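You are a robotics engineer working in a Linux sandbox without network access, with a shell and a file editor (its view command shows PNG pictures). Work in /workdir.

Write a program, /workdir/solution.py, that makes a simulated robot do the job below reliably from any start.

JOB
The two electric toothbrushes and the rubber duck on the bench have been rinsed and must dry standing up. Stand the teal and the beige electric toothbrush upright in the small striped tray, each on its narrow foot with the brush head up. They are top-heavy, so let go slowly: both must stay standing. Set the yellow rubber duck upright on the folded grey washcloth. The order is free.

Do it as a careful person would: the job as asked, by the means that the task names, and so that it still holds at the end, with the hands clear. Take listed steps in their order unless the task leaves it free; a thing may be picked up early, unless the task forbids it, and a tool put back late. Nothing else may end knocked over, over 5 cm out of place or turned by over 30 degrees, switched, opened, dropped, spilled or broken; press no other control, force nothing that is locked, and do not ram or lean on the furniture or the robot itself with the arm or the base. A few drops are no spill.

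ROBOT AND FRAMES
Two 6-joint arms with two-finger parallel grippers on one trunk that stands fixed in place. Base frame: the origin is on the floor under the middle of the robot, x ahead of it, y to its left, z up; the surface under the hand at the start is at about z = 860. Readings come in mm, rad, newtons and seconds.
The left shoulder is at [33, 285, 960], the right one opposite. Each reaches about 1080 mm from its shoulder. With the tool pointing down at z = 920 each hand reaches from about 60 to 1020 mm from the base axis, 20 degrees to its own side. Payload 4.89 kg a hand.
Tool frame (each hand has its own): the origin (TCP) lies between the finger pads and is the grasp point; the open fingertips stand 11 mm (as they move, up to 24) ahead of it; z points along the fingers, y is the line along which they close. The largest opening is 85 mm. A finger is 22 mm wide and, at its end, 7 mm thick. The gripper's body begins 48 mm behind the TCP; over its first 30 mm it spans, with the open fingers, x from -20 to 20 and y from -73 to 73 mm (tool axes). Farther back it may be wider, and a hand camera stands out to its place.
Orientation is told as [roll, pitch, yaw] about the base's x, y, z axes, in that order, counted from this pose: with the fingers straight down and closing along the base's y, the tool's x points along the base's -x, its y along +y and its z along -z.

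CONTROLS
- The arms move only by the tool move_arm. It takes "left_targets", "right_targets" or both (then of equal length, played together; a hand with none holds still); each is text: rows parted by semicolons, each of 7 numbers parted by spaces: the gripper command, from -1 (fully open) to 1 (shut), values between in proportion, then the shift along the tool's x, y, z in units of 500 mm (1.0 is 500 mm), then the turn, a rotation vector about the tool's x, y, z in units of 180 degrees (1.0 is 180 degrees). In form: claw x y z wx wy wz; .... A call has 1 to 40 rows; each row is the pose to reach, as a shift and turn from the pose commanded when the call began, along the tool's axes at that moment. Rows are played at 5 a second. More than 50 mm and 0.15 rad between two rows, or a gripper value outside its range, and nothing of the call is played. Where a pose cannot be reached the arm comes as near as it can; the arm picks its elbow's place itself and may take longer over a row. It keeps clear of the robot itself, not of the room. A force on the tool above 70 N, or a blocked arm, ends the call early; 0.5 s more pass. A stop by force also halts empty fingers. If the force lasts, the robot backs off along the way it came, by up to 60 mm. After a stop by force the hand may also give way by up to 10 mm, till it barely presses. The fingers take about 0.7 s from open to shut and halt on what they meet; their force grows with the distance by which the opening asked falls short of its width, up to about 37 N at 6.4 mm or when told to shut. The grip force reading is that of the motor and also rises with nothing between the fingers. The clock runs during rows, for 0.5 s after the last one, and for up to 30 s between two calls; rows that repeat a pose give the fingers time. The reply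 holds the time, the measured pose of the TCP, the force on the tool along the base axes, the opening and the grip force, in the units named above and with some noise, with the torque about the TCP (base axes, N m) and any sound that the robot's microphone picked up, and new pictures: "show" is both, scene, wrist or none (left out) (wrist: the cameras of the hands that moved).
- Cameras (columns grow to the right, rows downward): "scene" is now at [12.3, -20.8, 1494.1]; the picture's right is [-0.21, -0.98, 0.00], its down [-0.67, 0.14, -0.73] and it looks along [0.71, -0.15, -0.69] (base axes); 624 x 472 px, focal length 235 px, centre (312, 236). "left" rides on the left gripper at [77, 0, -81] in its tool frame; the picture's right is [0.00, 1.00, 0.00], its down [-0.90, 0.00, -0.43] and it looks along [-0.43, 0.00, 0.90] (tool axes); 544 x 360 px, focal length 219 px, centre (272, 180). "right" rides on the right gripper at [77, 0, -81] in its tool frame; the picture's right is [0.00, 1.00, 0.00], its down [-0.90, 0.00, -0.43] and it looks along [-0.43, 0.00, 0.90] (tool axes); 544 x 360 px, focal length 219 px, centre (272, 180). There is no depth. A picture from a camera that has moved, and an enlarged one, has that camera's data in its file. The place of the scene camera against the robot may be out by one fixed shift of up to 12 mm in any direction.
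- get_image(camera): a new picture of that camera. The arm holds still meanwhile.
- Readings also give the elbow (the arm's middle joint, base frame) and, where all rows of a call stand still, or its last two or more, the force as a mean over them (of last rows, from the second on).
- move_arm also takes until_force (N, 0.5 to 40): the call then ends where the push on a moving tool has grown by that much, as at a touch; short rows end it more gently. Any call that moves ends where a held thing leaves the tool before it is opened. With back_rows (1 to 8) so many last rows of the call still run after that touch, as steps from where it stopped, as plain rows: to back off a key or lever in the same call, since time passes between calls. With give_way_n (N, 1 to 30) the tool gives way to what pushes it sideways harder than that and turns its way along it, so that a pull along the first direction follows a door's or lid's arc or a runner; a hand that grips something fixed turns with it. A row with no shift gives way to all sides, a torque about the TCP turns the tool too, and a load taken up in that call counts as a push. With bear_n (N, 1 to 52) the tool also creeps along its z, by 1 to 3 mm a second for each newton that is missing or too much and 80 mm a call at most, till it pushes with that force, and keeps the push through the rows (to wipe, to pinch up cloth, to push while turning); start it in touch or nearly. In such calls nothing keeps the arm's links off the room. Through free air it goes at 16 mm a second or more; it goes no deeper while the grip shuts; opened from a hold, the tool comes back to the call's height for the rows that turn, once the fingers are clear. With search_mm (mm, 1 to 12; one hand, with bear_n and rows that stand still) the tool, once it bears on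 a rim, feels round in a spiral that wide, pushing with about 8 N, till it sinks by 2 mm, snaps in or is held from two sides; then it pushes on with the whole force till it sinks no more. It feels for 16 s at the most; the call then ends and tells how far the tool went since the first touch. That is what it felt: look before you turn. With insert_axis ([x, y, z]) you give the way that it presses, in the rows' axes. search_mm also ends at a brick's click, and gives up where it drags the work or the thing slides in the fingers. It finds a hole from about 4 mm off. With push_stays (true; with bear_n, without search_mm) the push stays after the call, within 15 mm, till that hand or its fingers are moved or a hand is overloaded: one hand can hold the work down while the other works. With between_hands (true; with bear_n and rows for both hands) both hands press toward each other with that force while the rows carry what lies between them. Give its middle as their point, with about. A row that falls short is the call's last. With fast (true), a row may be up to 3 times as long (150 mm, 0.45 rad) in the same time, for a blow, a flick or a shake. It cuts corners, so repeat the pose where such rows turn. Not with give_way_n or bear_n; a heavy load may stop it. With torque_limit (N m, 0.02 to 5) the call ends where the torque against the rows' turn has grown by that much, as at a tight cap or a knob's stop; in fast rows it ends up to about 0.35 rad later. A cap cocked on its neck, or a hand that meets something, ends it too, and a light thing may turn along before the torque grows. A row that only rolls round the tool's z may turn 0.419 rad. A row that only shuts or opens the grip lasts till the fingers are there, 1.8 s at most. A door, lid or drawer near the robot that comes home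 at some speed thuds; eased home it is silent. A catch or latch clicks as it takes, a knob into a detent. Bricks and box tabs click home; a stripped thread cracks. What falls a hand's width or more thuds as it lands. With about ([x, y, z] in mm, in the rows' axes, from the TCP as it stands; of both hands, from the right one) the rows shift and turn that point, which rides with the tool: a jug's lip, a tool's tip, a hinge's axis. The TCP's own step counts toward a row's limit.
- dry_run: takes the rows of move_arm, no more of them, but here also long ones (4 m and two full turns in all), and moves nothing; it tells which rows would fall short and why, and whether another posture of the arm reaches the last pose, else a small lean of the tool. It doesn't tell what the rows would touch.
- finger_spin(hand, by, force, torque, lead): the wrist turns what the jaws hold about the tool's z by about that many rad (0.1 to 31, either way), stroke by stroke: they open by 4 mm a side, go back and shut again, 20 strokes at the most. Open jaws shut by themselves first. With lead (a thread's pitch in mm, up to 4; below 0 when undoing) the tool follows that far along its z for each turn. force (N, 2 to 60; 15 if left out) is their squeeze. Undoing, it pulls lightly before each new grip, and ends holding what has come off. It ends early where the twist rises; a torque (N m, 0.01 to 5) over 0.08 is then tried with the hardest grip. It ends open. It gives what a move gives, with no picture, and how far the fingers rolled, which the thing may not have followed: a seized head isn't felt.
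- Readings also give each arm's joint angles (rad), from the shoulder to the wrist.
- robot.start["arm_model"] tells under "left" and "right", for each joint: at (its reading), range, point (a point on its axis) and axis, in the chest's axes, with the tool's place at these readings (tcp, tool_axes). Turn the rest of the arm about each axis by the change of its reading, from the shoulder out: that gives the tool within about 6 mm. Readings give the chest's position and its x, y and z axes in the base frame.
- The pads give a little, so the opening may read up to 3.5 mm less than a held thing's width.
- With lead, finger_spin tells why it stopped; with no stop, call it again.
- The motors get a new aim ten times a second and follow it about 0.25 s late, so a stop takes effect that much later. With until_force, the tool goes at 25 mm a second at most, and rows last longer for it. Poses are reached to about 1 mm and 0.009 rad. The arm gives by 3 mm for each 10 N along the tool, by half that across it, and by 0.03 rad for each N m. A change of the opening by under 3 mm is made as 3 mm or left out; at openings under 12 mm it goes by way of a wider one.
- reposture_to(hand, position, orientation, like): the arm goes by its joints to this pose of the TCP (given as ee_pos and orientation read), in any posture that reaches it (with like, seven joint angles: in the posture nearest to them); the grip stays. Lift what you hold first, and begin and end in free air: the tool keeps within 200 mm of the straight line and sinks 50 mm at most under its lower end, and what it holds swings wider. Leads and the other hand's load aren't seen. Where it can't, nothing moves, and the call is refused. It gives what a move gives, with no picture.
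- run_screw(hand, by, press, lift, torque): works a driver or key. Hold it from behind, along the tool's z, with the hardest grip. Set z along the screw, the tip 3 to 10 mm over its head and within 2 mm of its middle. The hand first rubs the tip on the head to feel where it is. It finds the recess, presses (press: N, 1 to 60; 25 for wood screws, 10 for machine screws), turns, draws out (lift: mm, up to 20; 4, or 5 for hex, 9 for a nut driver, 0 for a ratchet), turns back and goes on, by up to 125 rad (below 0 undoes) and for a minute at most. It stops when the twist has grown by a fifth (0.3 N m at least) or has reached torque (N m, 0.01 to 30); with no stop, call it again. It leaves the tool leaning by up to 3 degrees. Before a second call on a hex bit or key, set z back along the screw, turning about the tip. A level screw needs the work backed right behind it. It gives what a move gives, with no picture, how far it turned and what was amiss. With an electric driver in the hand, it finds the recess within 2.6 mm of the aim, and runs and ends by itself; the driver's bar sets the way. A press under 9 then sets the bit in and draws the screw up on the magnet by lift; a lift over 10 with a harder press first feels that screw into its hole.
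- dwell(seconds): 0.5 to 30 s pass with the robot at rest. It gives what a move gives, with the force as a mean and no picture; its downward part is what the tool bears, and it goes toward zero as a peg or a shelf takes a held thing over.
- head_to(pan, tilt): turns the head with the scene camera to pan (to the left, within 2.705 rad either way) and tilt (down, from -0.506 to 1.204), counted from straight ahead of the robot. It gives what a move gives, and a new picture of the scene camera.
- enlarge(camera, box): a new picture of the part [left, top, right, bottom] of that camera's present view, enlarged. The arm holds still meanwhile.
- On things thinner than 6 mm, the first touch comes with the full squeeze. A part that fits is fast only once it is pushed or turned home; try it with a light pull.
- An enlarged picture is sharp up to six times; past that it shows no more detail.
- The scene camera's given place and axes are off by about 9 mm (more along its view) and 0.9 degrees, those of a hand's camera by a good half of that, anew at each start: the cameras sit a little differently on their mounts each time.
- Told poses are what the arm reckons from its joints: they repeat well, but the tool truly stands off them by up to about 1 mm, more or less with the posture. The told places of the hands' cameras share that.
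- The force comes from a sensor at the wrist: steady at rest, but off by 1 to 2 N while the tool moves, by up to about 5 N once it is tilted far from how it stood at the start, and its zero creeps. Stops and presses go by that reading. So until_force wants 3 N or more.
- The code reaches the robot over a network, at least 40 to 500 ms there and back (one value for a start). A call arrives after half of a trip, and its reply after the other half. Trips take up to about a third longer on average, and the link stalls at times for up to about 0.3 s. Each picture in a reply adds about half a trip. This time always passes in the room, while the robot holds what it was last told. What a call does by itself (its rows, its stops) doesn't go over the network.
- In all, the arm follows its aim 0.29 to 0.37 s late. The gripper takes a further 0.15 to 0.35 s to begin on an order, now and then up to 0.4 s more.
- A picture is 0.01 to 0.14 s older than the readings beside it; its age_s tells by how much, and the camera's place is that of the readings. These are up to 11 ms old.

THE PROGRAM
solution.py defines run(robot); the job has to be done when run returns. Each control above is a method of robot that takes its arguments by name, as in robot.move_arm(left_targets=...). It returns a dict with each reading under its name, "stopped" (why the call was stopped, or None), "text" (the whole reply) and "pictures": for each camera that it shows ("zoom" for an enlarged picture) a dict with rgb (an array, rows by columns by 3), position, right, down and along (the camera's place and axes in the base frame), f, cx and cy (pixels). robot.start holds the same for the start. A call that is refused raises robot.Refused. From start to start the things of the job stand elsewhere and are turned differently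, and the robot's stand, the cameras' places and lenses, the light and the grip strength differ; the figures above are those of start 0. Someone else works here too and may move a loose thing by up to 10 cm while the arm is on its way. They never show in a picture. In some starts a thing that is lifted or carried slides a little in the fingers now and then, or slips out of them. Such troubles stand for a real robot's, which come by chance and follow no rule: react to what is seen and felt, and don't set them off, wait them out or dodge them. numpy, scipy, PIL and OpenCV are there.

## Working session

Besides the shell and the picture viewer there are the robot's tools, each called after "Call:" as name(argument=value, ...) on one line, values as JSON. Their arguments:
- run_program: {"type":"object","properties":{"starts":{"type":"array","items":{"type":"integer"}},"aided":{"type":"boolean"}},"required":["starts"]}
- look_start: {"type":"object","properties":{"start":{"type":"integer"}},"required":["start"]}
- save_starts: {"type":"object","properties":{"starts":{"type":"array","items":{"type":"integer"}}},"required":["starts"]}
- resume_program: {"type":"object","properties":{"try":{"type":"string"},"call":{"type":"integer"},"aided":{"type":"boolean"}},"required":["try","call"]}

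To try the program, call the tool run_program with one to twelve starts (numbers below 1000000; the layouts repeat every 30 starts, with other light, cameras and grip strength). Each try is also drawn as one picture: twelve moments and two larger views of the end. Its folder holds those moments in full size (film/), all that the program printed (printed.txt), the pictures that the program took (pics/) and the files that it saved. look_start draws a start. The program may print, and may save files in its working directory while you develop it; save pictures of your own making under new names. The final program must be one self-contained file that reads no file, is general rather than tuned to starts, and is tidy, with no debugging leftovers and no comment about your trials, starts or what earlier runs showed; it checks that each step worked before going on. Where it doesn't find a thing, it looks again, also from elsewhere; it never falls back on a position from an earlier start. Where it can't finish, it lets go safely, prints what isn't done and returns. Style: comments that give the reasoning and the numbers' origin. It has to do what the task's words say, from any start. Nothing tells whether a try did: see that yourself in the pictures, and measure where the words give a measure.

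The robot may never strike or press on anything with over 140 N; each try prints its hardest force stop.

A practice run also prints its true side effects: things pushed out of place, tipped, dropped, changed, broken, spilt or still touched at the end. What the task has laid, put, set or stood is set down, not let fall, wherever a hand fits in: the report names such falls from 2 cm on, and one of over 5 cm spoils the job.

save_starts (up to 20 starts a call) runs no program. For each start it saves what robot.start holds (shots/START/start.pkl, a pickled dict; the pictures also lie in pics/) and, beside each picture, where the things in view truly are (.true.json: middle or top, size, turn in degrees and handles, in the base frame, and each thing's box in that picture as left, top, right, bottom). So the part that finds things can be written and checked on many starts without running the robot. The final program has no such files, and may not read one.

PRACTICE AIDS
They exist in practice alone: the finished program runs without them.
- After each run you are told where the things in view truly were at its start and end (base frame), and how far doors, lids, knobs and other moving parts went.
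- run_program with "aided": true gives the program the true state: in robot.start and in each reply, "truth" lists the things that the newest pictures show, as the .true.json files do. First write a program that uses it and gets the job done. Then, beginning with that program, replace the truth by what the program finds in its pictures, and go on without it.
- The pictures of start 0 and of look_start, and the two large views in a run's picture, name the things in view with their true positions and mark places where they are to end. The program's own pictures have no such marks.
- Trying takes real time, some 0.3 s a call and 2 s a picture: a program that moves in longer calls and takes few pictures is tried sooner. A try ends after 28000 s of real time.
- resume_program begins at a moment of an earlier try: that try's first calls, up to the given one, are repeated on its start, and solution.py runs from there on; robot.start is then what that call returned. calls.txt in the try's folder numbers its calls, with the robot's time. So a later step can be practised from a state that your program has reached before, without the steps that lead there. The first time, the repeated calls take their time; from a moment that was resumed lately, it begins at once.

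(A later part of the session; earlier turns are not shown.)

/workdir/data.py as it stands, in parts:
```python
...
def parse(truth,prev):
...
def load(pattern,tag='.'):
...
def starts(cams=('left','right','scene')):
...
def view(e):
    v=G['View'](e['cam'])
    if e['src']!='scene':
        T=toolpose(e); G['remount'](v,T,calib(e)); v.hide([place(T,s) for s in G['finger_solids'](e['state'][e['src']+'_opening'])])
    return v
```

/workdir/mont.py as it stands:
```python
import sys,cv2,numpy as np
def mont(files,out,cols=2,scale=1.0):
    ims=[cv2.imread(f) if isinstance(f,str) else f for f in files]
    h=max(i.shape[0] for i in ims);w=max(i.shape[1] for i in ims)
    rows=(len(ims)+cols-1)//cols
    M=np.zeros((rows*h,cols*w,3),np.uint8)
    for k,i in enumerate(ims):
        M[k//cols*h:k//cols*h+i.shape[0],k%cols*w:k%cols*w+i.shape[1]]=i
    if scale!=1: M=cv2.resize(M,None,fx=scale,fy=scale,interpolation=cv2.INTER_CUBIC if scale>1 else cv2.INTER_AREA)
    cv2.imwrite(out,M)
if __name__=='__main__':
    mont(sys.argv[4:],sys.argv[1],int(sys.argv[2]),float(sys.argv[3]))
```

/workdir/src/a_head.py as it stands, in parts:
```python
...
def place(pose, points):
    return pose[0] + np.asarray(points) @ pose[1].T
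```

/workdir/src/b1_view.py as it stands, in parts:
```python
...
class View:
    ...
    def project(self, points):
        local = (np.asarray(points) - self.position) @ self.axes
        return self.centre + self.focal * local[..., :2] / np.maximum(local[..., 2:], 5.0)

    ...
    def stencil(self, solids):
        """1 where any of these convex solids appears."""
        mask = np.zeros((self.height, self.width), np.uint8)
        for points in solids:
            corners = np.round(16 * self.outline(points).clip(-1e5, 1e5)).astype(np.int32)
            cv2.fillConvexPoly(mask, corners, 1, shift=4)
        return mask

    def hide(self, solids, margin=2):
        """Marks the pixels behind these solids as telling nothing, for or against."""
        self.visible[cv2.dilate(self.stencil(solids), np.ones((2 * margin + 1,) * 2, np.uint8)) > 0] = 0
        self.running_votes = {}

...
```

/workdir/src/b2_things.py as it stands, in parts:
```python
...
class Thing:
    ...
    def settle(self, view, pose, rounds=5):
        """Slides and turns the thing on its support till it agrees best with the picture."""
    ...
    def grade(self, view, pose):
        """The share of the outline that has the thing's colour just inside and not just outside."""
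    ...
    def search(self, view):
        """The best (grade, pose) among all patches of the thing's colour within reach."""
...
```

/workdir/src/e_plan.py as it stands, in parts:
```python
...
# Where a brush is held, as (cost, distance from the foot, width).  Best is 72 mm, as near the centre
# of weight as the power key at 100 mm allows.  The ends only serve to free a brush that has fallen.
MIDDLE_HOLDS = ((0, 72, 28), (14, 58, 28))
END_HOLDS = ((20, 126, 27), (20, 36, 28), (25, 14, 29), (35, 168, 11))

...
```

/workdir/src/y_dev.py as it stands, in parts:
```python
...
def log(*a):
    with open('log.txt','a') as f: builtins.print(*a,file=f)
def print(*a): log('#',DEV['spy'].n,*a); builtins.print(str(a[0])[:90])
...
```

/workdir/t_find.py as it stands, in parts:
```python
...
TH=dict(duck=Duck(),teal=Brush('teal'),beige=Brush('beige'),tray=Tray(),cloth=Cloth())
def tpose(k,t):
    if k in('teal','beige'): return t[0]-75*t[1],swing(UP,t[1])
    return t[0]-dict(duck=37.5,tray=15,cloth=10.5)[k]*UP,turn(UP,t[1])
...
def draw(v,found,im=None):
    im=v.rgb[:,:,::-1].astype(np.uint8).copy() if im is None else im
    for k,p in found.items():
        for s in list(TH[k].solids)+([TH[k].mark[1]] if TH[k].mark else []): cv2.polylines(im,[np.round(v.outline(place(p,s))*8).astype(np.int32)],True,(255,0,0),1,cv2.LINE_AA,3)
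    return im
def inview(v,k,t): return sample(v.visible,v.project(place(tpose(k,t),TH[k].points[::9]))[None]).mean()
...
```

Call:
run_program(starts=[19,20,22,24], aided=true)

```text
start 19: the program ran to its end; ended at 259 s after 124 calls; force stops 0; side effects: none; picture: runs/012_start19/film.png
truly, at the start (base frame, mm): electric toothbrush middle [754.0, -30.0, 877.0], turned 90.0 degrees; trinket tray top [567.0, 130.0, 864.0], turned 100.0 degrees; electric toothbrush middle [711.0, 285.0, 877.0], turned 90.0 degrees; rubber duck middle [616.0, -69.0, 898.0], turned -67.0 degrees; folded washcloth middle [589.0, -325.0, 870.0], turned 62.0 degrees; striped tray middle [567.0, 130.0, 875.0], turned 100.0 degrees; makeup brush middle [795.0, 291.0, 866.0], turned 88.0 degrees; toothbrush head middle [822.0, 285.0, 880.0], turned 90.0 degrees; gel brush middle [805.0, -138.0, 865.0], turned 96.0 degrees; press-on nail stand middle [805.0, -300.0, 872.0], turned 90.0 degrees; makeup brush middle [845.0, 291.0, 866.0], turned 93.0 degrees; rechargeable battery middle [805.0, 130.0, 867.0], turned 110.0 degrees; fizzy tablet middle [845.0, 420.0, 863.0], turned 90.0 degrees; fizzy tablet middle [845.0, 460.0, 863.0], turned 90.0 degrees; rechargeable battery middle [850.0, 130.0, 867.0], turned 100.0 degrees; dosing cup middle [925.0, 320.0, 888.0], turned 90.0 degrees
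truly, at the end (base frame, mm): electric toothbrush middle [552.0, 91.0, 939.0], turned 130.0 degrees; trinket tray top [567.0, 130.0, 864.0], turned 100.0 degrees; electric toothbrush middle [580.0, 170.0, 939.0], turned 51.0 degrees; rubber duck middle [590.0, -330.0, 919.0], turned 38.0 degrees; folded washcloth middle [589.0, -325.0, 870.0], turned 61.0 degrees
truly, parts that move: nails drawer slides from 0 (shut) to 285 (open) mm: 0 at the start, 0 to 0 on the way, 0 at the end; dental drawer slides from 0 (shut) to 285 (open) mm: 0 at the start, 0 to 0 on the way, 0 at the end; nail lamp key slides from 0 (shut) to 2 (open) mm: -0 at the start, -0 to -0 on the way, -0 at the end; sunday lid turns from 0 (shut) to 120 (open) degrees: -0 at the start, -0 to -0 on the way, -0 at the end; saturday lid turns from 0 (shut) to 120 (open) degrees: -0 at the start, -0 to -0 on the way, -0 at the end; friday lid turns from 0 (shut) to 120 (open) degrees: -0 at the start, -0 to -0 on the way, -0 at the end; thursday lid turns from 0 (shut) to 120 (open) degrees: -0 at the start, -0 to -0 on the way, -0 at the end; wednesday lid turns from 0 (shut) to 120 (open) degrees: -0 at the start, -0 to -0 on the way, -0 at the end
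Setback: staged.

start 20: the program ran to its end; ended at 253 s after 137 calls; force stops 0; side effects: none; picture: runs/012_start20/film.png
truly, at the start (base frame, mm): electric toothbrush middle [754.0, -80.0, 877.0], turned 90.0 degrees; trinket tray top [579.0, 29.0, 864.0], turned -144.0 degrees; electric toothbrush middle [711.0, 235.0, 877.0], turned 90.0 degrees; rubber duck middle [557.0, -220.0, 898.0], turned -32.0 degrees; folded washcloth middle [573.0, -501.0, 870.0], turned 82.0 degrees; striped tray middle [579.0, 29.0, 875.0], turned -144.0 degrees; press-on nail stand middle [805.0, -350.0, 872.0], turned 90.0 degrees; gel brush middle [805.0, -187.0, 865.0], turned 96.0 degrees; press-on nail stand middle [885.0, -350.0, 872.0], turned 90.0 degrees; toothbrush middle [805.0, -550.0, 868.0], turned 92.0 degrees; gel polish pot middle [895.0, -230.0, 869.0], turned 90.0 degrees; rechargeable battery middle [805.0, 81.0, 867.0], turned 110.0 degrees; makeup brush middle [795.0, 242.0, 866.0], turned 88.0 degrees; toothbrush head middle [822.0, 235.0, 880.0], turned 90.0 degrees; comb middle [860.0, -550.0, 862.0], turned 92.0 degrees; rechargeable battery middle [850.0, 81.0, 867.0], turned 100.0 degrees
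truly, at the end (base frame, mm): electric toothbrush middle [561.0, -9.0, 939.0], turned 129.0 degrees; trinket tray top [579.0, 29.0, 864.0], turned -144.0 degrees; electric toothbrush middle [592.0, 67.0, 939.0], turned 50.0 degrees; rubber duck middle [574.0, -499.0, 919.0], turned -32.0 degrees; folded washcloth middle [573.0, -501.0, 870.0], turned 82.0 degrees
truly, parts that move: nails drawer slides from 0 (shut) to 285 (open) mm: 0 at the start, 0 to 0 on the way, 0 at the end; nail lamp key slides from 0 (shut) to 2 (open) mm: -0 at the start, -0 to -0 on the way, -0 at the end; dental drawer slides from 0 (shut) to 285 (open) mm: 0 at the start, 0 to 0 on the way, 0 at the end; uv start key slides from 0 (shut) to 2 (open) mm: -0 at the start, -0 to -0 on the way, -0 at the end; toothbrush power key slides from 0 (shut) to 2 (open) mm: 0.1 at the start, -0 to 0.1 on the way, -0 at the end; sunday lid turns from 0 (shut) to 120 (open) degrees: -0 at the start, -0 to -0 on the way, -0 at the end; saturday lid turns from 0 (shut) to 120 (open) degrees: -0 at the start, -0 to -0 on the way, -0 at the end; friday lid turns from 0 (shut) to 120 (open) degrees: -0 at the start, -0 to -0 on the way, -0 at the end
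Setback: the fingers met something beside the rubber duck.
Setback: staged.

start 22: the program ran to its end; ended at 335 s after 202 calls; force stops 0; side effects: none; picture: runs/012_start22/film.png
truly, at the start (base frame, mm): electric toothbrush middle [804.0, -30.0, 877.0], turned 90.0 degrees; trinket tray top [680.0, 144.0, 864.0], turned -34.0 degrees; electric toothbrush middle [761.0, 285.0, 877.0], turned 90.0 degrees; rubber duck middle [645.0, -71.0, 898.0], turned -105.0 degrees; folded washcloth middle [725.0, -286.0, 870.0], turned -95.0 degrees; striped tray middle [680.0, 144.0, 875.0], turned -34.0 degrees; makeup brush middle [845.0, 291.0, 866.0], turned 88.0 degrees; toothbrush head middle [872.0, 285.0, 880.0], turned 90.0 degrees; gel brush middle [855.0, -138.0, 865.0], turned 96.0 degrees; makeup brush middle [895.0, 291.0, 866.0], turned 93.0 degrees; press-on nail stand middle [855.0, -300.0, 872.0], turned 90.0 degrees; fizzy tablet middle [895.0, 420.0, 863.0], turned 90.0 degrees; sunday lid middle [849.0, 547.0, 888.0], turned to -0.0 degrees (shut 0.0, open 120.0); fizzy tablet middle [895.0, 460.0, 863.0], turned 90.0 degrees; rechargeable battery middle [855.0, 130.0, 867.0], turned 110.0 degrees; saturday lid middle [849.0, 585.0, 888.0], turned to -0.0 degrees (shut 0.0, open 120.0)
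truly, at the end (base frame, mm): electric toothbrush middle [697.0, 107.0, 939.0], turned 110.0 degrees; trinket tray top [680.0, 144.0, 864.0], turned -34.0 degrees; electric toothbrush middle [665.0, 179.0, 939.0], turned -38.0 degrees; rubber duck middle [723.0, -285.0, 919.0], turned -137.0 degrees; folded washcloth middle [725.0, -286.0, 870.0], turned -95.0 degrees
truly, parts that move: sunday lid turns from 0 (shut) to 120 (open) degrees: -0 at the start, -0 to -0 on the way, -0 at the end; saturday lid turns from 0 (shut) to 120 (open) degrees: -0 at the start, -0 to -0 on the way, -0 at the end; nails drawer slides from 0 (shut) to 285 (open) mm: 0 at the start, 0 to 0 on the way, 0 at the end; toothbrush power key slides from 0 (shut) to 2 (open) mm: 0.1 at the start, -0 to 0.2 on the way, -0 at the end; nail lamp key slides from 0 (shut) to 2 (open) mm: -0 at the start, -0 to -0 on the way, -0 at the end; uv start key slides from 0 (shut) to 2 (open) mm: -0 at the start, -0 to -0 on the way, -0 at the end; friday lid turns from 0 (shut) to 120 (open) degrees: -0 at the start, -0 to -0 on the way, -0 at the end; thursday lid turns from 0 (shut) to 120 (open) degrees: -0 at the start, -0 to -0 on the way, -0 at the end
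Setback: staged.
Setback: stopped in row 19 (right hand): the held thing left the tool.
Setback: stopped in row 3 (left hand): the held thing left the tool.
Setback: stopped in row 3 (left hand): the held thing left the tool.

start 24: the program ran to its end; ended at 204 s after 133 calls; force stops 0; side effects: none; picture: runs/012_start24/film.png
truly, at the start (base frame, mm): electric toothbrush middle [754.0, -80.0, 877.0], turned 90.0 degrees; trinket tray top [666.0, 97.0, 864.0], turned 29.0 degrees; electric toothbrush middle [711.0, 235.0, 877.0], turned 90.0 degrees; rubber duck middle [542.0, -45.0, 898.0], turned -109.0 degrees; folded washcloth middle [648.0, -227.0, 870.0], turned -134.0 degrees; striped tray middle [666.0, 97.0, 875.0], turned 29.0 degrees; makeup brush middle [795.0, 241.0, 866.0], turned 88.0 degrees; toothbrush head middle [822.0, 235.0, 880.0], turned 90.0 degrees; makeup brush middle [845.0, 241.0, 866.0], turned 93.0 degrees; rechargeable battery middle [805.0, 80.0, 867.0], turned 110.0 degrees; fizzy tablet middle [845.0, 370.0, 863.0], turned 90.0 degrees; fizzy tablet middle [845.0, 410.0, 863.0], turned 90.0 degrees; rechargeable battery middle [850.0, 80.0, 867.0], turned 100.0 degrees; sunday lid middle [799.0, 497.0, 888.0], turned to -0.0 degrees (shut 0.0, open 120.0); dosing cup middle [925.0, 270.0, 888.0], turned 90.0 degrees; fizzy tablet middle [885.0, 370.0, 863.0], turned 90.0 degrees
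truly, at the end (base frame, mm): electric toothbrush middle [648.0, 63.0, 939.0], turned 130.0 degrees; trinket tray top [666.0, 97.0, 864.0], turned 29.0 degrees; electric toothbrush middle [687.0, 134.0, 939.0], turned 50.0 degrees; rubber duck middle [645.0, -225.0, 919.0], turned -18.0 degrees; folded washcloth middle [648.0, -227.0, 870.0], turned -134.0 degrees
truly, parts that move: sunday lid turns from 0 (shut) to 120 (open) degrees: -0 at the start, -0 to -0 on the way, -0 at the end; nails drawer slides from 0 (shut) to 285 (open) mm: 0 at the start, 0 to 0 on the way, 0 at the end; nail lamp key slides from 0 (shut) to 2 (open) mm: -0 at the start, -0 to -0 on the way, -0 at the end; toothbrush power key slides from 0 (shut) to 2 (open) mm: 0.1 at the start, -0 to 0.1 on the way, -0 at the end; saturday lid turns from 0 (shut) to 120 (open) degrees: -0 at the start, -0 to -0 on the way, -0 at the end; friday lid turns from 0 (shut) to 120 (open) degrees: -0 at the start, -0 to -0 on the way, -0 at the end; thursday lid turns from 0 (shut) to 120 (open) degrees: -0 at the start, -0 to -0 on the way, -0 at the end; wednesday lid turns from 0 (shut) to 120 (open) degrees: -0 at the start, -0 to -0 on the way, -0 at the end
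Setback: the rubber duck is not where it was.
Setback: staged.
```

```bash
cd /workdir && for n in 19 20 22 24; do echo == $n; grep -E "mode|DROP|relay|take|let_go|heard|unreach|STOP.*force on the tool (is|was|rose)|met some" runs/012_start$n/log.txt | cut -c1-130; done; grep -B6 "met some" runs/012_start20/log.txt | cut -c1-200
```

```text
== 19
mode 6207 0
14 L.take 0.1s right cost 15 lean 90 open 85.0 s 25 opening 67.7
unreachable
DROP duck 0 65 (array([ 602., -142.,  898.]), 38.0, 0)
33 L.take 0.1s right cost 14 lean 90 open 85.0 s 25 opening 68.0
40 L.let_go 0.0s [ 589.8 -328.9  881. ] heading 39
49 P.relay 0.8s 57 right cost 53 lean -0 open 43 s 168 [-80.   0.   0.] 0
56 L.take 0.1s right cost 53 lean -0 open 43 s 168 opening 10.9
61 L.let_go 0.0s [599.9 -32.4 875.9] heading -0
75 L.take 0.1s right cost 20 lean 35 open 60 s 72 opening 27.2
87 L.let_go 0.0s [551.7  90.6 863.9] heading 40
106 L.take 0.1s left cost 13 lean 40 open 60 s 72 opening 27.2
118 L.let_go 0.0s [578.9 170.7 864.3] heading -40
== 20
mode 5414 1
# 12 Setback: the fingers met something beside the rubber duck.
25 L.take 0.1s right cost 14 lean 90 open 85.0 s 25 opening 67.5
DROP duck 1 70 (array([ 611., -186.,  898.]), -32.0, 0)
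44 L.take 0.1s right cost 13 lean 90 open 85.0 s 25 opening 67.5
51 L.let_go 0.0s [ 574.2 -499.4  881.2] heading -33
60 P.relay 0.5s 44 right cost 39 lean -0 open 61 s 14 [-40. -20.   0.] 0
67 L.take 0.1s right cost 39 lean -0 open 61 s 14 opening 28.9
   # 71 heard: click
72 L.let_go 0.0s [637.9 -98.2 875.9] heading -0
86 L.take 0.1s right cost 20 lean 35 open 60 s 72 opening 27.3
98 L.let_go 0.0s [559.5  -9.  863.8] heading 40
117 L.take 0.1s left cost 14 lean 40 open 60 s 72 opening 27.3
131 L.let_go 0.0s [593.7  65.8 864.2] heading -40
== 22
mode 6095 2
14 L.take 0.1s right cost 16 lean 90 open 85.0 s 25 opening 67.9
DROP duck 1 -70 (array([683., -27., 898.]), -137.0, 0)
33 L.take 0.1s right cost 16 lean 90 open 85.0 s 25 opening 67.9
40 L.let_go 0.0s [ 724.  -285.3  880.9] heading 44
49 P.relay 0.9s 53 right cost 48 lean -30 open 59 s 126 [-100.  -20.    0.] 1
56 L.take 0.1s right cost 48 lean -30 open 59 s 126 opening 25.7
61 L.let_go 0.0s [631.2 -51.5 876. ] heading 1
75 L.take 0.1s right cost 25 lean 30 open 60 s 72 opening 27.3
   # 76 heard: thud, click
88 P.relay 0.4s 40 left cost 36 lean -0 open 59 s 126 [-40. -60.   0.] 25
   # 95 heard: click
107 P.relay 0.5s 40 left cost 36 lean 0 open 59 s 126 [-40. -60.   0.] 28
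114 L.take 0.1s left cost 36 lean 0 open 59 s 126 opening 25.7
   # 118 heard: click
119 L.let_go 0.0s [627.1 -41.2 876. ] heading 28
155 L.take 0.1s left cost 19 lean 35 open 60 s 72 opening 27.3
167 L.let_go 0.0s [665.1 178.7 864. ] heading -40
184 L.take 0.1s left cost 16 lean 40 open 60 s 72 opening 27.3
196 L.let_go 0.0s [696.5 106.4 864.9] heading 20
== 24
mode 6196 3
23 L.take 0.1s right cost 15 lean 90 open 85.0 s 25 opening 68.0
DROP duck 0 -50 (array([ 514., -119.,  898.]), -18.0, 0)
42 L.take 0.1s right cost 12 lean 90 open 85.0 s 25 opening 67.6
49 L.let_go 0.0s [ 645.3 -224.6  881.2] heading -19
58 P.relay 0.9s 56 right cost 52 lean -0 open 43 s 168 [-60. -20.   0.] 0
65 L.take 0.1s right cost 52 lean -0 open 43 s 168 opening 10.8
70 L.let_go 0.0s [ 618.  -100.8  876.1] heading 0
84 L.take 0.1s right cost 14 lean 40 open 60 s 72 opening 27.2
96 L.let_go 0.0s [646.7  62.6 864.9] heading 40
115 L.take 0.1s left cost 14 lean 40 open 60 s 72 opening 27.2
127 L.let_go 0.0s [686.2 133.7 864. ] heading -40
start duck [ 1 -6 -0] -1 | beige [ 1 2 -0] 2.4 | teal [ 6 -2 -0] 1.5 | tray [ 2 -3 0] -1 | cloth [1 1 0] -1 ['left', 'right']
mode 5414 1
5 B.survey 2.5s duck [ 1 -6 -0] -1 | beige [ 1 2 -0] 2.0 | teal [ 6 -2 -0] 1.5 | tray [ 2 -3 0] -1 | cloth [1 1 0] -1
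7 J.look_down_on 0.1s duck [-2 2 -0] 2 | beige [ 1 2 -0] 2.0 | teal [ 6 -2 -0] 1.5 | tray [-3 2 0] -0 | cloth [1 2 0] -1 missing []
   # 11 STOP stopped in row 4 (right hand): the force on the tool changed by as much as was asked; the 
# 12 Setback: the fingers met something beside the rubber duck.
```

```bash
cd /workdir && python3 - <<'EOF'
from data import *
for e in load('runs/012_start20'):
    if e['n']<20 and 'duck' in e['T']: print(e['n'],e['tag'],e['T']['duck'])
EOF
awk '/^119 /{f=1} f' runs/012_start22/log.txt | cut -c1-170 | head -12; sed -n 128,156p runs/012_start22/calls.txt | tr '\n' ';'; grep -h "L.measure" runs/01[012]*/log.txt | awk '{print $(NF-2)}' | sort -n | tr '\n' ' '
```

```text
3 :step_back_and_look/survey/scene_views (array([ 557., -220.,  898.]), -32.0, 0)
4 :step_back_and_look/survey/scene_views (array([ 557., -220.,  898.]), -32.0, 0)
5 :step_back_and_look/survey/scene_views (array([ 557., -220.,  898.]), -32.0, 0)
7 duck:inspect/look_down_on (array([ 557., -220.,  898.]), -32.0, 0)
9 duck:take (array([ 557., -220.,  898.]), -32.0, 0)
14 :step_back_and_look/survey/scene_views (array([ 625., -201.,  898.]), -43.0, 0)
15 :step_back_and_look/survey/scene_views (array([ 625., -201.,  898.]), -43.0, 0)
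16 :step_back_and_look/survey/scene_views (array([ 625., -201.,  898.]), -43.0, 0)
18 duck:inspect/look_down_on (array([ 625., -201.,  898.]), -43.0, 0)
119 L.let_go 0.0s [627.1 -41.2 876. ] heading 28
123 B.survey 0.2s duck [ 2 -2 -0] 2 | beige [ 1 -1 1] 0.4 | teal [ 2 -0 -0] 1.7 | tray [ 1 -1 0] 0 | cloth [-1 1 0] 2
125 J.look_down_on 0.1s duck [ 2 -2 -0] 2 | beige [ 1 -1 1] 0.4 | teal [ 3 -0 -0] 1.7 | tray [2 1 0] 0 | cloth [-1 1 0] 2 missing []
129 B.triangulate 0.0s teal [ 2 -0 -0] 1.2 z 877
129 J.gauge 0.2s teal [ 2 -0 -0] 0.3 z 876
   # 136 STOP stopped in row 3 (left hand): the held thing left the tool; the commanded pose is now the 
# 138 Setback: stopped in row 3 (left hand): the held thing left the tool.
142 B.survey 0.6s duck [ 2 -2 -0] 2 | beige [ 1 -1 1] 0.4 | teal [6 7 0] 1.0 | tray [2 1 0] 0 | cloth [-1 1 0] 2
144 J.look_down_on 0.1s duck [ 2 -2 -0] 2 | beige [ 1 -1 1] 0.4 | teal [ 2 -0 0] 1.0 | tray [2 1 0] 0 | cloth [-1 1 0] 2 missing []
148 B.triangulate 0.0s teal [ 2 -1 -1] 1.2 z 875
148 J.gauge 0.2s teal [ 2 -0 0] 0.7 z 876
155 L.take 0.1s left cost 19 lean 35 open 60 s 72 opening 27.3
128 221.4 s get_image;129 221.6 s enlarge;130 224.8 s move_arm;131 225.0 s get_image;132 227.1 s move_arm;133 229.7 s move_arm;134 229.8 s get_image;135 231.9 s move_arm;136 233.4 s move_arm;137 236.4 s move_arm;138 238.2 s move_arm;139 241.5 s move_arm;140 242.6 s head_to;141 242.9 s enlarge;142 243.1 s enlarge;143 246.6 s move_arm;144 246.8 s get_image;145 247.0 s enlarge;146 248.9 s move_arm;147 249.1 s get_image;148 249.3 s enlarge;149 252.5 s move_arm;150 252.7 s get_image;151 254.8 s move_arm;152 257.4 s move_arm;153 257.6 s get_image;154 259.9 s move_arm;155 261.3 s move_arm;156 265.9 s move_arm;0.1 0.1 0.2 0.2 0.2 0.2 0.2 0.3 0.3 0.3 0.3 0.3 0.3 0.4 0.4 0.4 0.4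 0.5 0.5 0.5 0.5 0.6 0.6 0.6 0.6 0.6 0.6 0.7 0.7 0.8 0.8 0.8 0.8 0.8 0.9 0.9 1.0 1.0 1.0 1.1 1.1 1.1 1.1 1.1 1.2 1.4 1.4 1.5 1.5 1.5 1.6 1.7 2.0 2.1 2.2 2.2 2.4 2.5 2.6 2.9 3.3 3.8 4.3 4.5 
```

```bash
cd /workdir && python3 - <<'EOF'
from data import *
np.set_printoptions(precision=1,suppress=True)
n=0; R=[]
for d in sorted(glob.glob('runs/01*')):
  for e in pickle.load(open(d+'/log.pkl','rb')):
    for t in e['truth'] or []:
        if 'power key' in t['name']:
            if n==0: print(t)
            n+=1; T=parse(e['truth'],{})
            for k in('teal','beige'):
                if k in T and T[k][3]:
                    v=np.array(t['centre'])-T[k][0]; s=v@T[k][1]; r=v-s*T[k][1]
                    if np.linalg.norm(r)<22 and abs(s)<60: R.append((k=='teal',s+75,np.linalg.norm(r)))
R=np.array(R); print(len(R),R.mean(0),R.std(0))
EOF
```

```text
{'name': 'toothbrush power key', 'centre': [776.0, 53.0, 866.0], 'handles': [[777.0, 55.0, 865.0]], 'moves': 'slides', 'axis': [-0.07, -0.88, 0.46], 'now': -0.0, 'shut_open': [0.0, 2.0]}
406 [  0.4 105.   15.8] [0.5 1.  0.6]
```

Call:
save_starts(starts=[60,61,62,63,64,65,66,67,68,69,70,71,72,73,74,75,76,77,78,79])

```text
shots/60: start.pkl, pics/000_scene.true.json, pics/000_right.true.json, pics/000_left.true.json
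shots/61: start.pkl, pics/000_scene.true.json, pics/000_right.true.json, pics/000_left.true.json
shots/62: start.pkl, pics/000_scene.true.json, pics/000_right.true.json, pics/000_left.true.json
shots/63: start.pkl, pics/000_scene.true.json, pics/000_right.true.json, pics/000_left.true.json
shots/64: start.pkl, pics/000_scene.true.json, pics/000_right.true.json, pics/000_left.true.json
shots/65: start.pkl, pics/000_scene.true.json, pics/000_right.true.json, pics/000_left.true.json
shots/66: start.pkl, pics/000_scene.true.json, pics/000_right.true.json, pics/000_left.true.json
shots/67: start.pkl, pics/000_scene.true.json, pics/000_right.true.json, pics/000_left.true.json
shots/68: start.pkl, pics/000_scene.true.json, pics/000_right.true.json, pics/000_left.true.json
shots/69: start.pkl, pics/000_scene.true.json, pics/000_right.true.json, pics/000_left.true.json
shots/70: start.pkl, pics/000_scene.true.json, pics/000_right.true.json, pics/000_left.true.json
shots/71: start.pkl, pics/000_scene.true.json, pics/000_right.true.json, pics/000_left.true.json
shots/72: start.pkl, pics/000_scene.true.json, pics/000_right.true.json, pics/000_left.true.json
shots/73: start.pkl, pics/000_scene.true.json, pics/000_right.true.json, pics/000_left.true.json
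shots/74: start.pkl, pics/000_scene.true.json, pics/000_right.true.json, pics/000_left.true.json
shots/75: start.pkl, pics/000_scene.true.json, pics/000_right.true.json, pics/000_left.true.json
shots/76: start.pkl, pics/000_scene.true.json, pics/000_right.true.json, pics/000_left.true.json
shots/77: start.pkl, pics/000_scene.true.json, pics/000_right.true.json, pics/000_left.true.json
shots/78: start.pkl, pics/000_scene.true.json, pics/000_right.true.json, pics/000_left.true.json
shots/79: start.pkl, pics/000_scene.true.json, pics/000_right.true.json, pics/000_left.true.json
```

```bash
cd /workdir && cat t_search.py t_cls.py
```

```text
# search ratings, true and false, in scene zooms and high looks
from t_find import *
R={}
for e in itertools.chain(load(sys.argv[1],'survey|final|lost|look_down_on$'),starts(('left','right')) if len(sys.argv)>2 else ()):
    if e['name']=='scene' or (e['tag']=='lost' and e['src']!='scene'): continue
    v=view(e); iv={k:inview(v,k,e['T'][k]) if k in e['T'] else 0 for k in TH}; sc=e['src']=='scene'
    for k,th in TH.items():
        g,p=th.search(v); ok=False
        if p and k in e['W']:
            T=tpose(k,e['W'][k]); c=place(T,th.middle); d,a=err(k,p,e['W'][k])
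            ok=np.linalg.norm(v.unproject(v.project(place(p,th.middle)),c[2])-c)<55 if sc else np.linalg.norm(d)<25 and (abs(a)<25 or k=='cloth')
        R.setdefault((k,sc),[]).append((iv[k],ok,g,e['file'].replace('/pics','').replace('runs/','')[:-4]))
        if ok and g>.3: v.hide([place(p,s) for s in th.bulk])
for k,r in sorted(R.items()):
    good=sorted((round(float(x[2]*x[1]),2),x[3]) for x in r if x[0]>.9); bad=sorted((round(float(x[2]),2),x[3],round(float(x[0]),1)) for x in r if not x[1])
    print(k,len(good),'low',good[:4],'\n    false',bad[-3:])
from data import *
from mont import mont
import sys
exec(open('src/b1_view.py').read()); G.update(globals())
C=dict(wood=(0,50,80),teal=(255,160,0),beige=(200,0,255),yellow=(0,255,255),orange=(0,0,255),grey=(200,200,200))
def cmap(v):
    im=sum(v.looks[k][...,None]*np.array(c) for k,c in C.items())*(0.3+0.7*v.visible[...,None]); return im.clip(0,255).astype(np.uint8)
if __name__=='__main__':
    E=list(load(sys.argv[1],sys.argv[2])); rng=np.random.default_rng(int(sys.argv[3])); ims=[]
    for i in rng.permutation(len(E))[:int(sys.argv[4])]:
        e=E[i]; v=view(e); ims+=[e['cam']['rgb'][:,:,::-1],cmap(v)]
    mont(ims,'v/a.png',4,0.75)
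```

Call:
save_starts(starts=[80,81,82,83,84,85,86,87,88,89,90,91,92,93,94,95,96,97,98,99])

```text
shots/80: start.pkl, pics/000_scene.true.json, pics/000_right.true.json, pics/000_left.true.json
shots/81: start.pkl, pics/000_scene.true.json, pics/000_right.true.json, pics/000_left.true.json
shots/82: start.pkl, pics/000_scene.true.json, pics/000_right.true.json, pics/000_left.true.json
shots/83: start.pkl, pics/000_scene.true.json, pics/000_right.true.json, pics/000_left.true.json
shots/84: start.pkl, pics/000_scene.true.json, pics/000_right.true.json, pics/000_left.true.json
shots/85: start.pkl, pics/000_scene.true.json, pics/000_right.true.json, pics/000_left.true.json
shots/86: start.pkl, pics/000_scene.true.json, pics/000_right.true.json, pics/000_left.true.json
shots/87: start.pkl, pics/000_scene.true.json, pics/000_right.true.json, pics/000_left.true.json
shots/88: start.pkl, pics/000_scene.true.json, pics/000_right.true.json, pics/000_left.true.json
shots/89: start.pkl, pics/000_scene.true.json, pics/000_right.true.json, pics/000_left.true.json
shots/90: start.pkl, pics/000_scene.true.json, pics/000_right.true.json, pics/000_left.true.json
shots/91: start.pkl, pics/000_scene.true.json, pics/000_right.true.json, pics/000_left.true.json
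shots/92: start.pkl, pics/000_scene.true.json, pics/000_right.true.json, pics/000_left.true.json
shots/93: start.pkl, pics/000_scene.true.json, pics/000_right.true.json, pics/000_left.true.json
shots/94: start.pkl, pics/000_scene.true.json, pics/000_right.true.json, pics/000_left.true.json
shots/95: start.pkl, pics/000_scene.true.json, pics/000_right.true.json, pics/000_left.true.json
shots/96: start.pkl, pics/000_scene.true.json, pics/000_right.true.json, pics/000_left.true.json
shots/97: start.pkl, pics/000_scene.true.json, pics/000_right.true.json, pics/000_left.true.json
shots/98: start.pkl, pics/000_scene.true.json, pics/000_right.true.json, pics/000_left.true.json
shots/99: start.pkl, pics/000_scene.true.json, pics/000_right.true.json, pics/000_left.true.json
```

```bash
cd /workdir && sed -i 's/(20, 126, 27)/(20, 133, 26)/; s/power key at 100 mm/power key at 105 mm/' src/e_plan.py; (OMP_NUM_THREADS=1 python3 t_search.py 'none' s > v/s1.txt 2>&1 &  OMP_NUM_THREADS=1 python3 t_search.py 'runs/01[02]*' > v/s2.txt 2>&1; wait); cat v/s1.txt v/s2.txt
```

```text
('beige', False) 38 low [(0.74, 'shots/6/000_left'), (0.91, 'shots/22/000_right'), (0.92, 'shots/24/000_right'), (0.93, 'shots/4/000_right')] 
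    false [(0.28, 'shots/96/000_right', 0.3), (0.34, 'shots/11/000_left', 0.3), (0.46, 'shots/75/000_right', 0.3)]
('cloth', False) 65 low [(0.82, 'shots/99/000_left'), (0.87, 'shots/18/000_right'), (0.87, 'shots/5/000_right'), (0.87, 'shots/78/000_right')] 
    false [(0.7, 'shots/69/000_left', 0.5), (0.86, 'shots/60/000_left', 0.0), (0.87, 'shots/12/000_left', 0.0)]
('duck', False) 105 low [(0.8, 'shots/63/000_right'), (0.8, 'shots/83/000_right'), (0.83, 'shots/66/000_right'), (0.85, 'shots/5/000_right')] 
    false [(0.41, 'shots/73/000_left', 0.5), (0.57, 'shots/69/000_left', 0.6), (0.85, 'shots/17/000_right', 0.8)]
('teal', False) 76 low [(0.76, 'shots/85/000_right'), (0.81, 'shots/82/000_right'), (0.83, 'shots/25/000_right'), (0.83, 'shots/68/000_right')] 
    false [(0.24, 'shots/67/000_right', 0.4), (0.24, 'shots/76/000_right', 0.0), (0.29, 'shots/93/000_right', 0.0)]
('tray', False) 109 low [(0.62, 'shots/23/000_right'), (0.64, 'shots/27/000_right'), (0.64, 'shots/84/000_right'), (0.66, 'shots/85/000_right')] 
    false [(0.33, 'shots/28/000_right', 0.0), (0.39, 'shots/74/000_right', 0.0), (0.72, 'shots/17/000_right', 0.8)]
('beige', False) 34 low [(0.0, '010_start7/140_left'), (0.75, '012_start22/034_right'), (0.91, '012_start24/009_right'), (0.92, '012_start24/043_right')] 
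    false [(0.57, '012_start24/124_left', 0.7), (0.63, '010_start7/097_left', 0.6), (0.91, '010_start7/140_left', 0.9)]
('beige', True) 112 low [(0.64, '010_start38/006_zoom'), (0.69, '012_start24/016_zoom'), (0.7, '012_start22/030_zoom'), (0.7, '012_start22/031_zoom')] 
    false [(0.38, '010_start7/172_zoom', 0.0), (0.39, '010_start11/083_zoom', 0.4), (0.39, '010_start7/095_zoom', 0.0)]
('cloth', False) 27 low [(0.0, '010_start4/081_right'), (0.0, '010_start5/063_right'), (0.0, '012_start19/087_right'), (0.67, '012_start22/085_right')] 
    false [(0.75, '010_start11/035_right', 0.9), (0.75, '012_start20/130_left', 0.0), (0.86, '012_start20/075_right', 0.4)]
('cloth', True) 69 low [(0.85, '012_start19/085_zoom'), (0.85, '012_start19/118_zoom'), (0.86, '012_start19/153_zoom'), (0.91, '012_start19/060_zoom')] 
    false [(0.28, '010_start7/005_zoom', 0.0), (0.28, '010_start7/024_zoom', 0.0), (0.28, '010_start7/171_zoom', 0.0)]
('duck', False) 28 low [(0.0, '010_start11/035_right'), (0.0, '010_start36/036_right'), (0.0, '010_start36/066_right'), (0.0, '010_start4/081_right')] 
    false [(0.78, '010_start38/035_left', 0.8), (0.78, '010_start4/081_right', 0.9), (0.81, '010_start36/066_right', 1.0)]
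('duck', True) 82 low [(0.7, '010_start38/032_zoom'), (0.7, '010_start38/057_zoom'), (0.7, '010_start38/101_zoom'), (0.7, '010_start38/144_zoom')] 
    false [(0.18, '012_start20/094_zoom', 0.0), (0.18, '012_start20/127_zoom', 0.0), (0.18, '012_start20/163_zoom', 0.0)]
('teal', False) 27 low [(0.76, '012_start19/009_right'), (0.76, '012_start19/087_right'), (0.76, '012_start22/009_right'), (0.89, '010_start4/009_right')] 
    false [(0.51, '012_start20/097_right', 0.6), (0.51, '012_start22/207_right', 0.7), (0.54, '010_start4/061_right', 0.5)]
('teal', True) 65 low [(0.84, '010_start5/144_zoom'), (0.85, '010_start11/162_zoom'), (0.88, '010_start7/171_zoom'), (0.91, '010_start7/137_zoom')] 
    false [(0.29, '010_start7/172_zoom', 0.0), (0.3, '010_start7/025_zoom', 0.0), (0.31, '010_start7/053_zoom', 0.0)]
('tray', False) 34 low [(0.68, '010_start36/009_right'), (0.68, '012_start24/009_right'), (0.7, '010_start7/097_left'), (0.72, '010_start4/162_left')] 
    false [(0.47, '012_start20/130_left', 0.7), (0.66, '012_start20/075_right', 0.5), (0.7, '010_start11/124_left', 0.5)]
('tray', True) 69 low [(0.76, '010_start7/137_zoom'), (0.77, '012_start19/152_zoom'), (0.78, '010_start11/162_zoom'), (0.79, '010_start11/082_zoom')] 
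    false [(0.38, '012_start19/153_zoom', 0.2), (0.39, '012_start19/118_zoom', 0.2), (0.4, '012_start19/085_zoom', 0.2)]
```

```bash
cd /workdir && cat > t_false.py <<'EOF'
from t_find import *
ims=[]
want=sys.argv[1:]
src=itertools.chain(*[load('runs/'+r) for r in sorted({w.split('/')[0] for w in want if w[0]=='0'})],starts(('left','right')))
for e in src:
    name=e['file'].replace('/pics','').replace('runs/','')[:-4]
    if name not in want: continue
    v=view(e); F={}; out=[]
    for k,th in TH.items():
        g,p=th.search(v); out.append(f'{k} {g:.2f}')
        if g>.55: F[k]=p; v.hide([place(p,s) for s in th.bulk])
    im=draw(v,F)
    for k,p in F.items(): cv2.putText(im,k,tuple(int(x) for x in v.project(p[0])),0,.5,(0,0,255),1)
    ims.append(im); print(name,out)
mont(ims,'v/a.png',3,1)
EOF
python3 t_false.py 010_start4/081_right 010_start5/063_right 010_start7/140_left 012_start20/130_left shots/60/000_left shots/12/000_left
```

```text
010_start4/081_right ['duck 0.71', 'teal 0.63', 'beige 1.00', 'tray 0.80', 'cloth 0.81']
010_start5/063_right ['duck 0.53', 'teal 0.76', 'beige 1.00', 'tray 0.79', 'cloth 0.52']
010_start7/140_left ['duck 0.00', 'teal 0.91', 'beige 0.80', 'tray 0.78', 'cloth 0.13']
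012_start20/130_left ['duck 0.00', 'teal 0.99', 'beige 0.19', 'tray 0.47', 'cloth 0.75']
shots/12/000_left ['duck 0.08', 'teal 1.00', 'beige 0.99', 'tray 0.85', 'cloth 0.87']
shots/60/000_left ['duck 0.95', 'teal 1.00', 'beige 0.33', 'tray 0.81', 'cloth 0.86']
```

View /workdir/v/a.png

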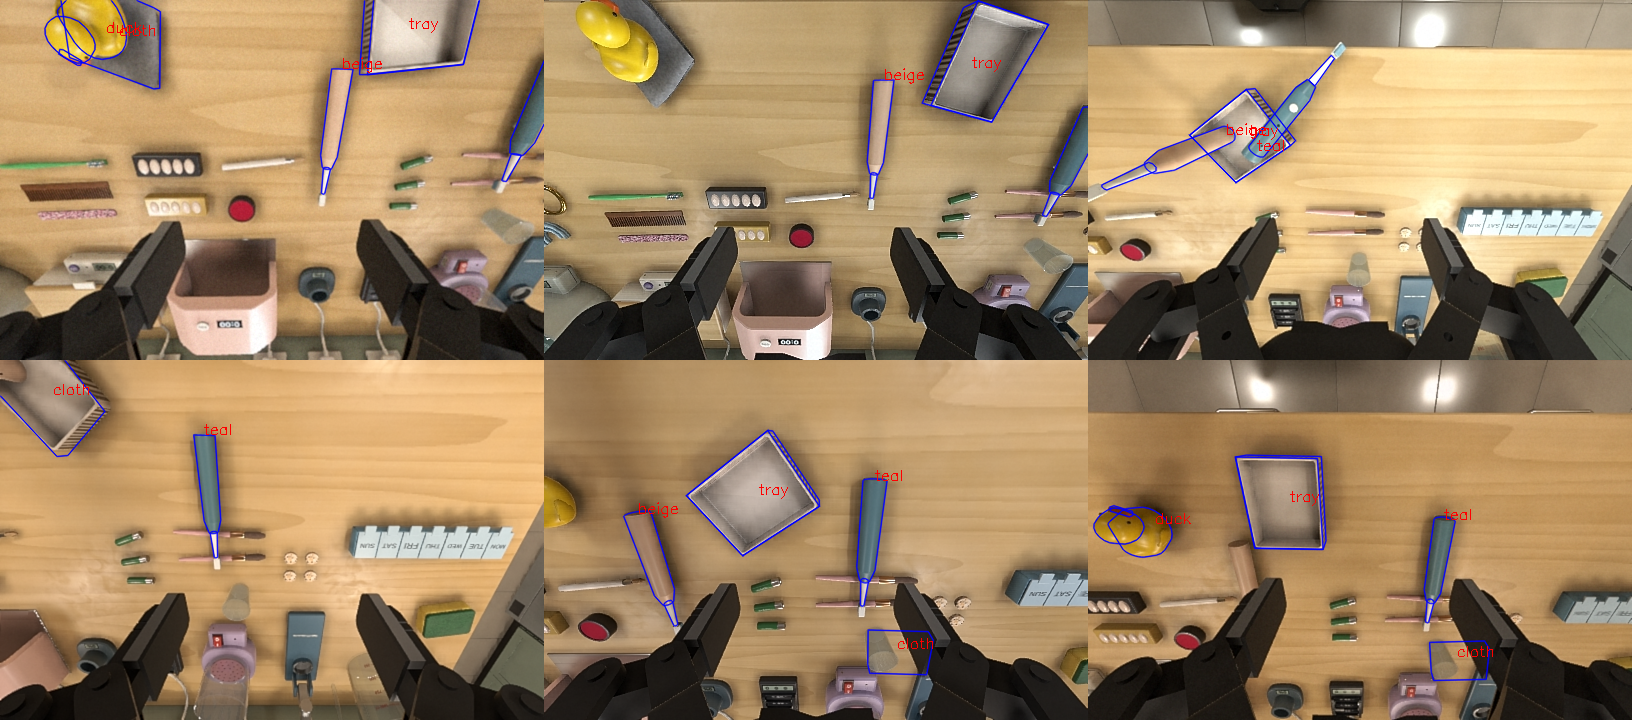

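```bash
cd /workdir && cat > t_cloth.py <<'EOF'
from t_find import *
np.set_printoptions(precision=2)
th=TH['cloth']; good=[]; bad=[]
def feat(v,p):
    m=(v.stencil([place(p,th.solids[0])])*v.visible)>0
    return np.median(v.light[m]),v.looks['grey'][m].mean(),v.looks['warm grey'][m].mean()
for e in itertools.chain(starts(('left','right')),load('runs/01[012]*','survey|look_down_on$|duck:deliver$')):
    if e['name']=='scene': continue
    if e['tag']!='start' and e['n']>30: continue
    v=view(e)
    for k in('duck','teal','beige','tray'):
        if k in e['W'] and e['src']!='scene': v.hide([place(tpose(k,e['W'][k]),s) for s in TH[k].bulk],4)
    if 'cloth' in e['T'] and inview(v,'cloth',e['T']['cloth'])>.4:
        p=th.settle(v,tpose('cloth',e['T']['cloth']))
        if th.grade(v,p)>.6: good.append(feat(v,p))
    elif e['tag']=='start':
        g,p=th.search(v)
        if g>.4: bad.append((*feat(v,p),g))
good=np.array(good); print(len(good)); print(np.percentile(good,(0,2,10,50,90,98,100),axis=0).T); print(np.array(bad))
EOF
python3 t_cloth.py
```

```text
153
[[-0.61 -0.52 -0.31 -0.21 -0.15 -0.12  0.05]
 [ 0.33  0.54  0.9   0.96  0.99  0.99  0.99]
 [ 0.03  0.04  0.05  0.08  0.13  0.16  0.2 ]]
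[[-0.33  0.41  0.3   0.45]
 [-0.13  0.57  0.55  0.87]
 [-0.36  0.94  0.13  0.56]
 [-0.23  0.43  0.31  0.55]
 [-0.31  0.35  0.24  0.52]
 [-0.31  0.3   0.24  0.48]
 [-0.13  0.49  0.49  0.85]
 [-0.35  0.93  0.14  0.52]
 [-0.42  0.91  0.32  0.44]
 [-0.26  0.6   0.39  0.49]
 [-0.5   0.48  0.35  0.51]
 [ 0.04  0.35  0.34  0.63]
 [-0.43  0.35  0.27  0.49]
 [-0.17  0.34  0.23  0.44]]
```

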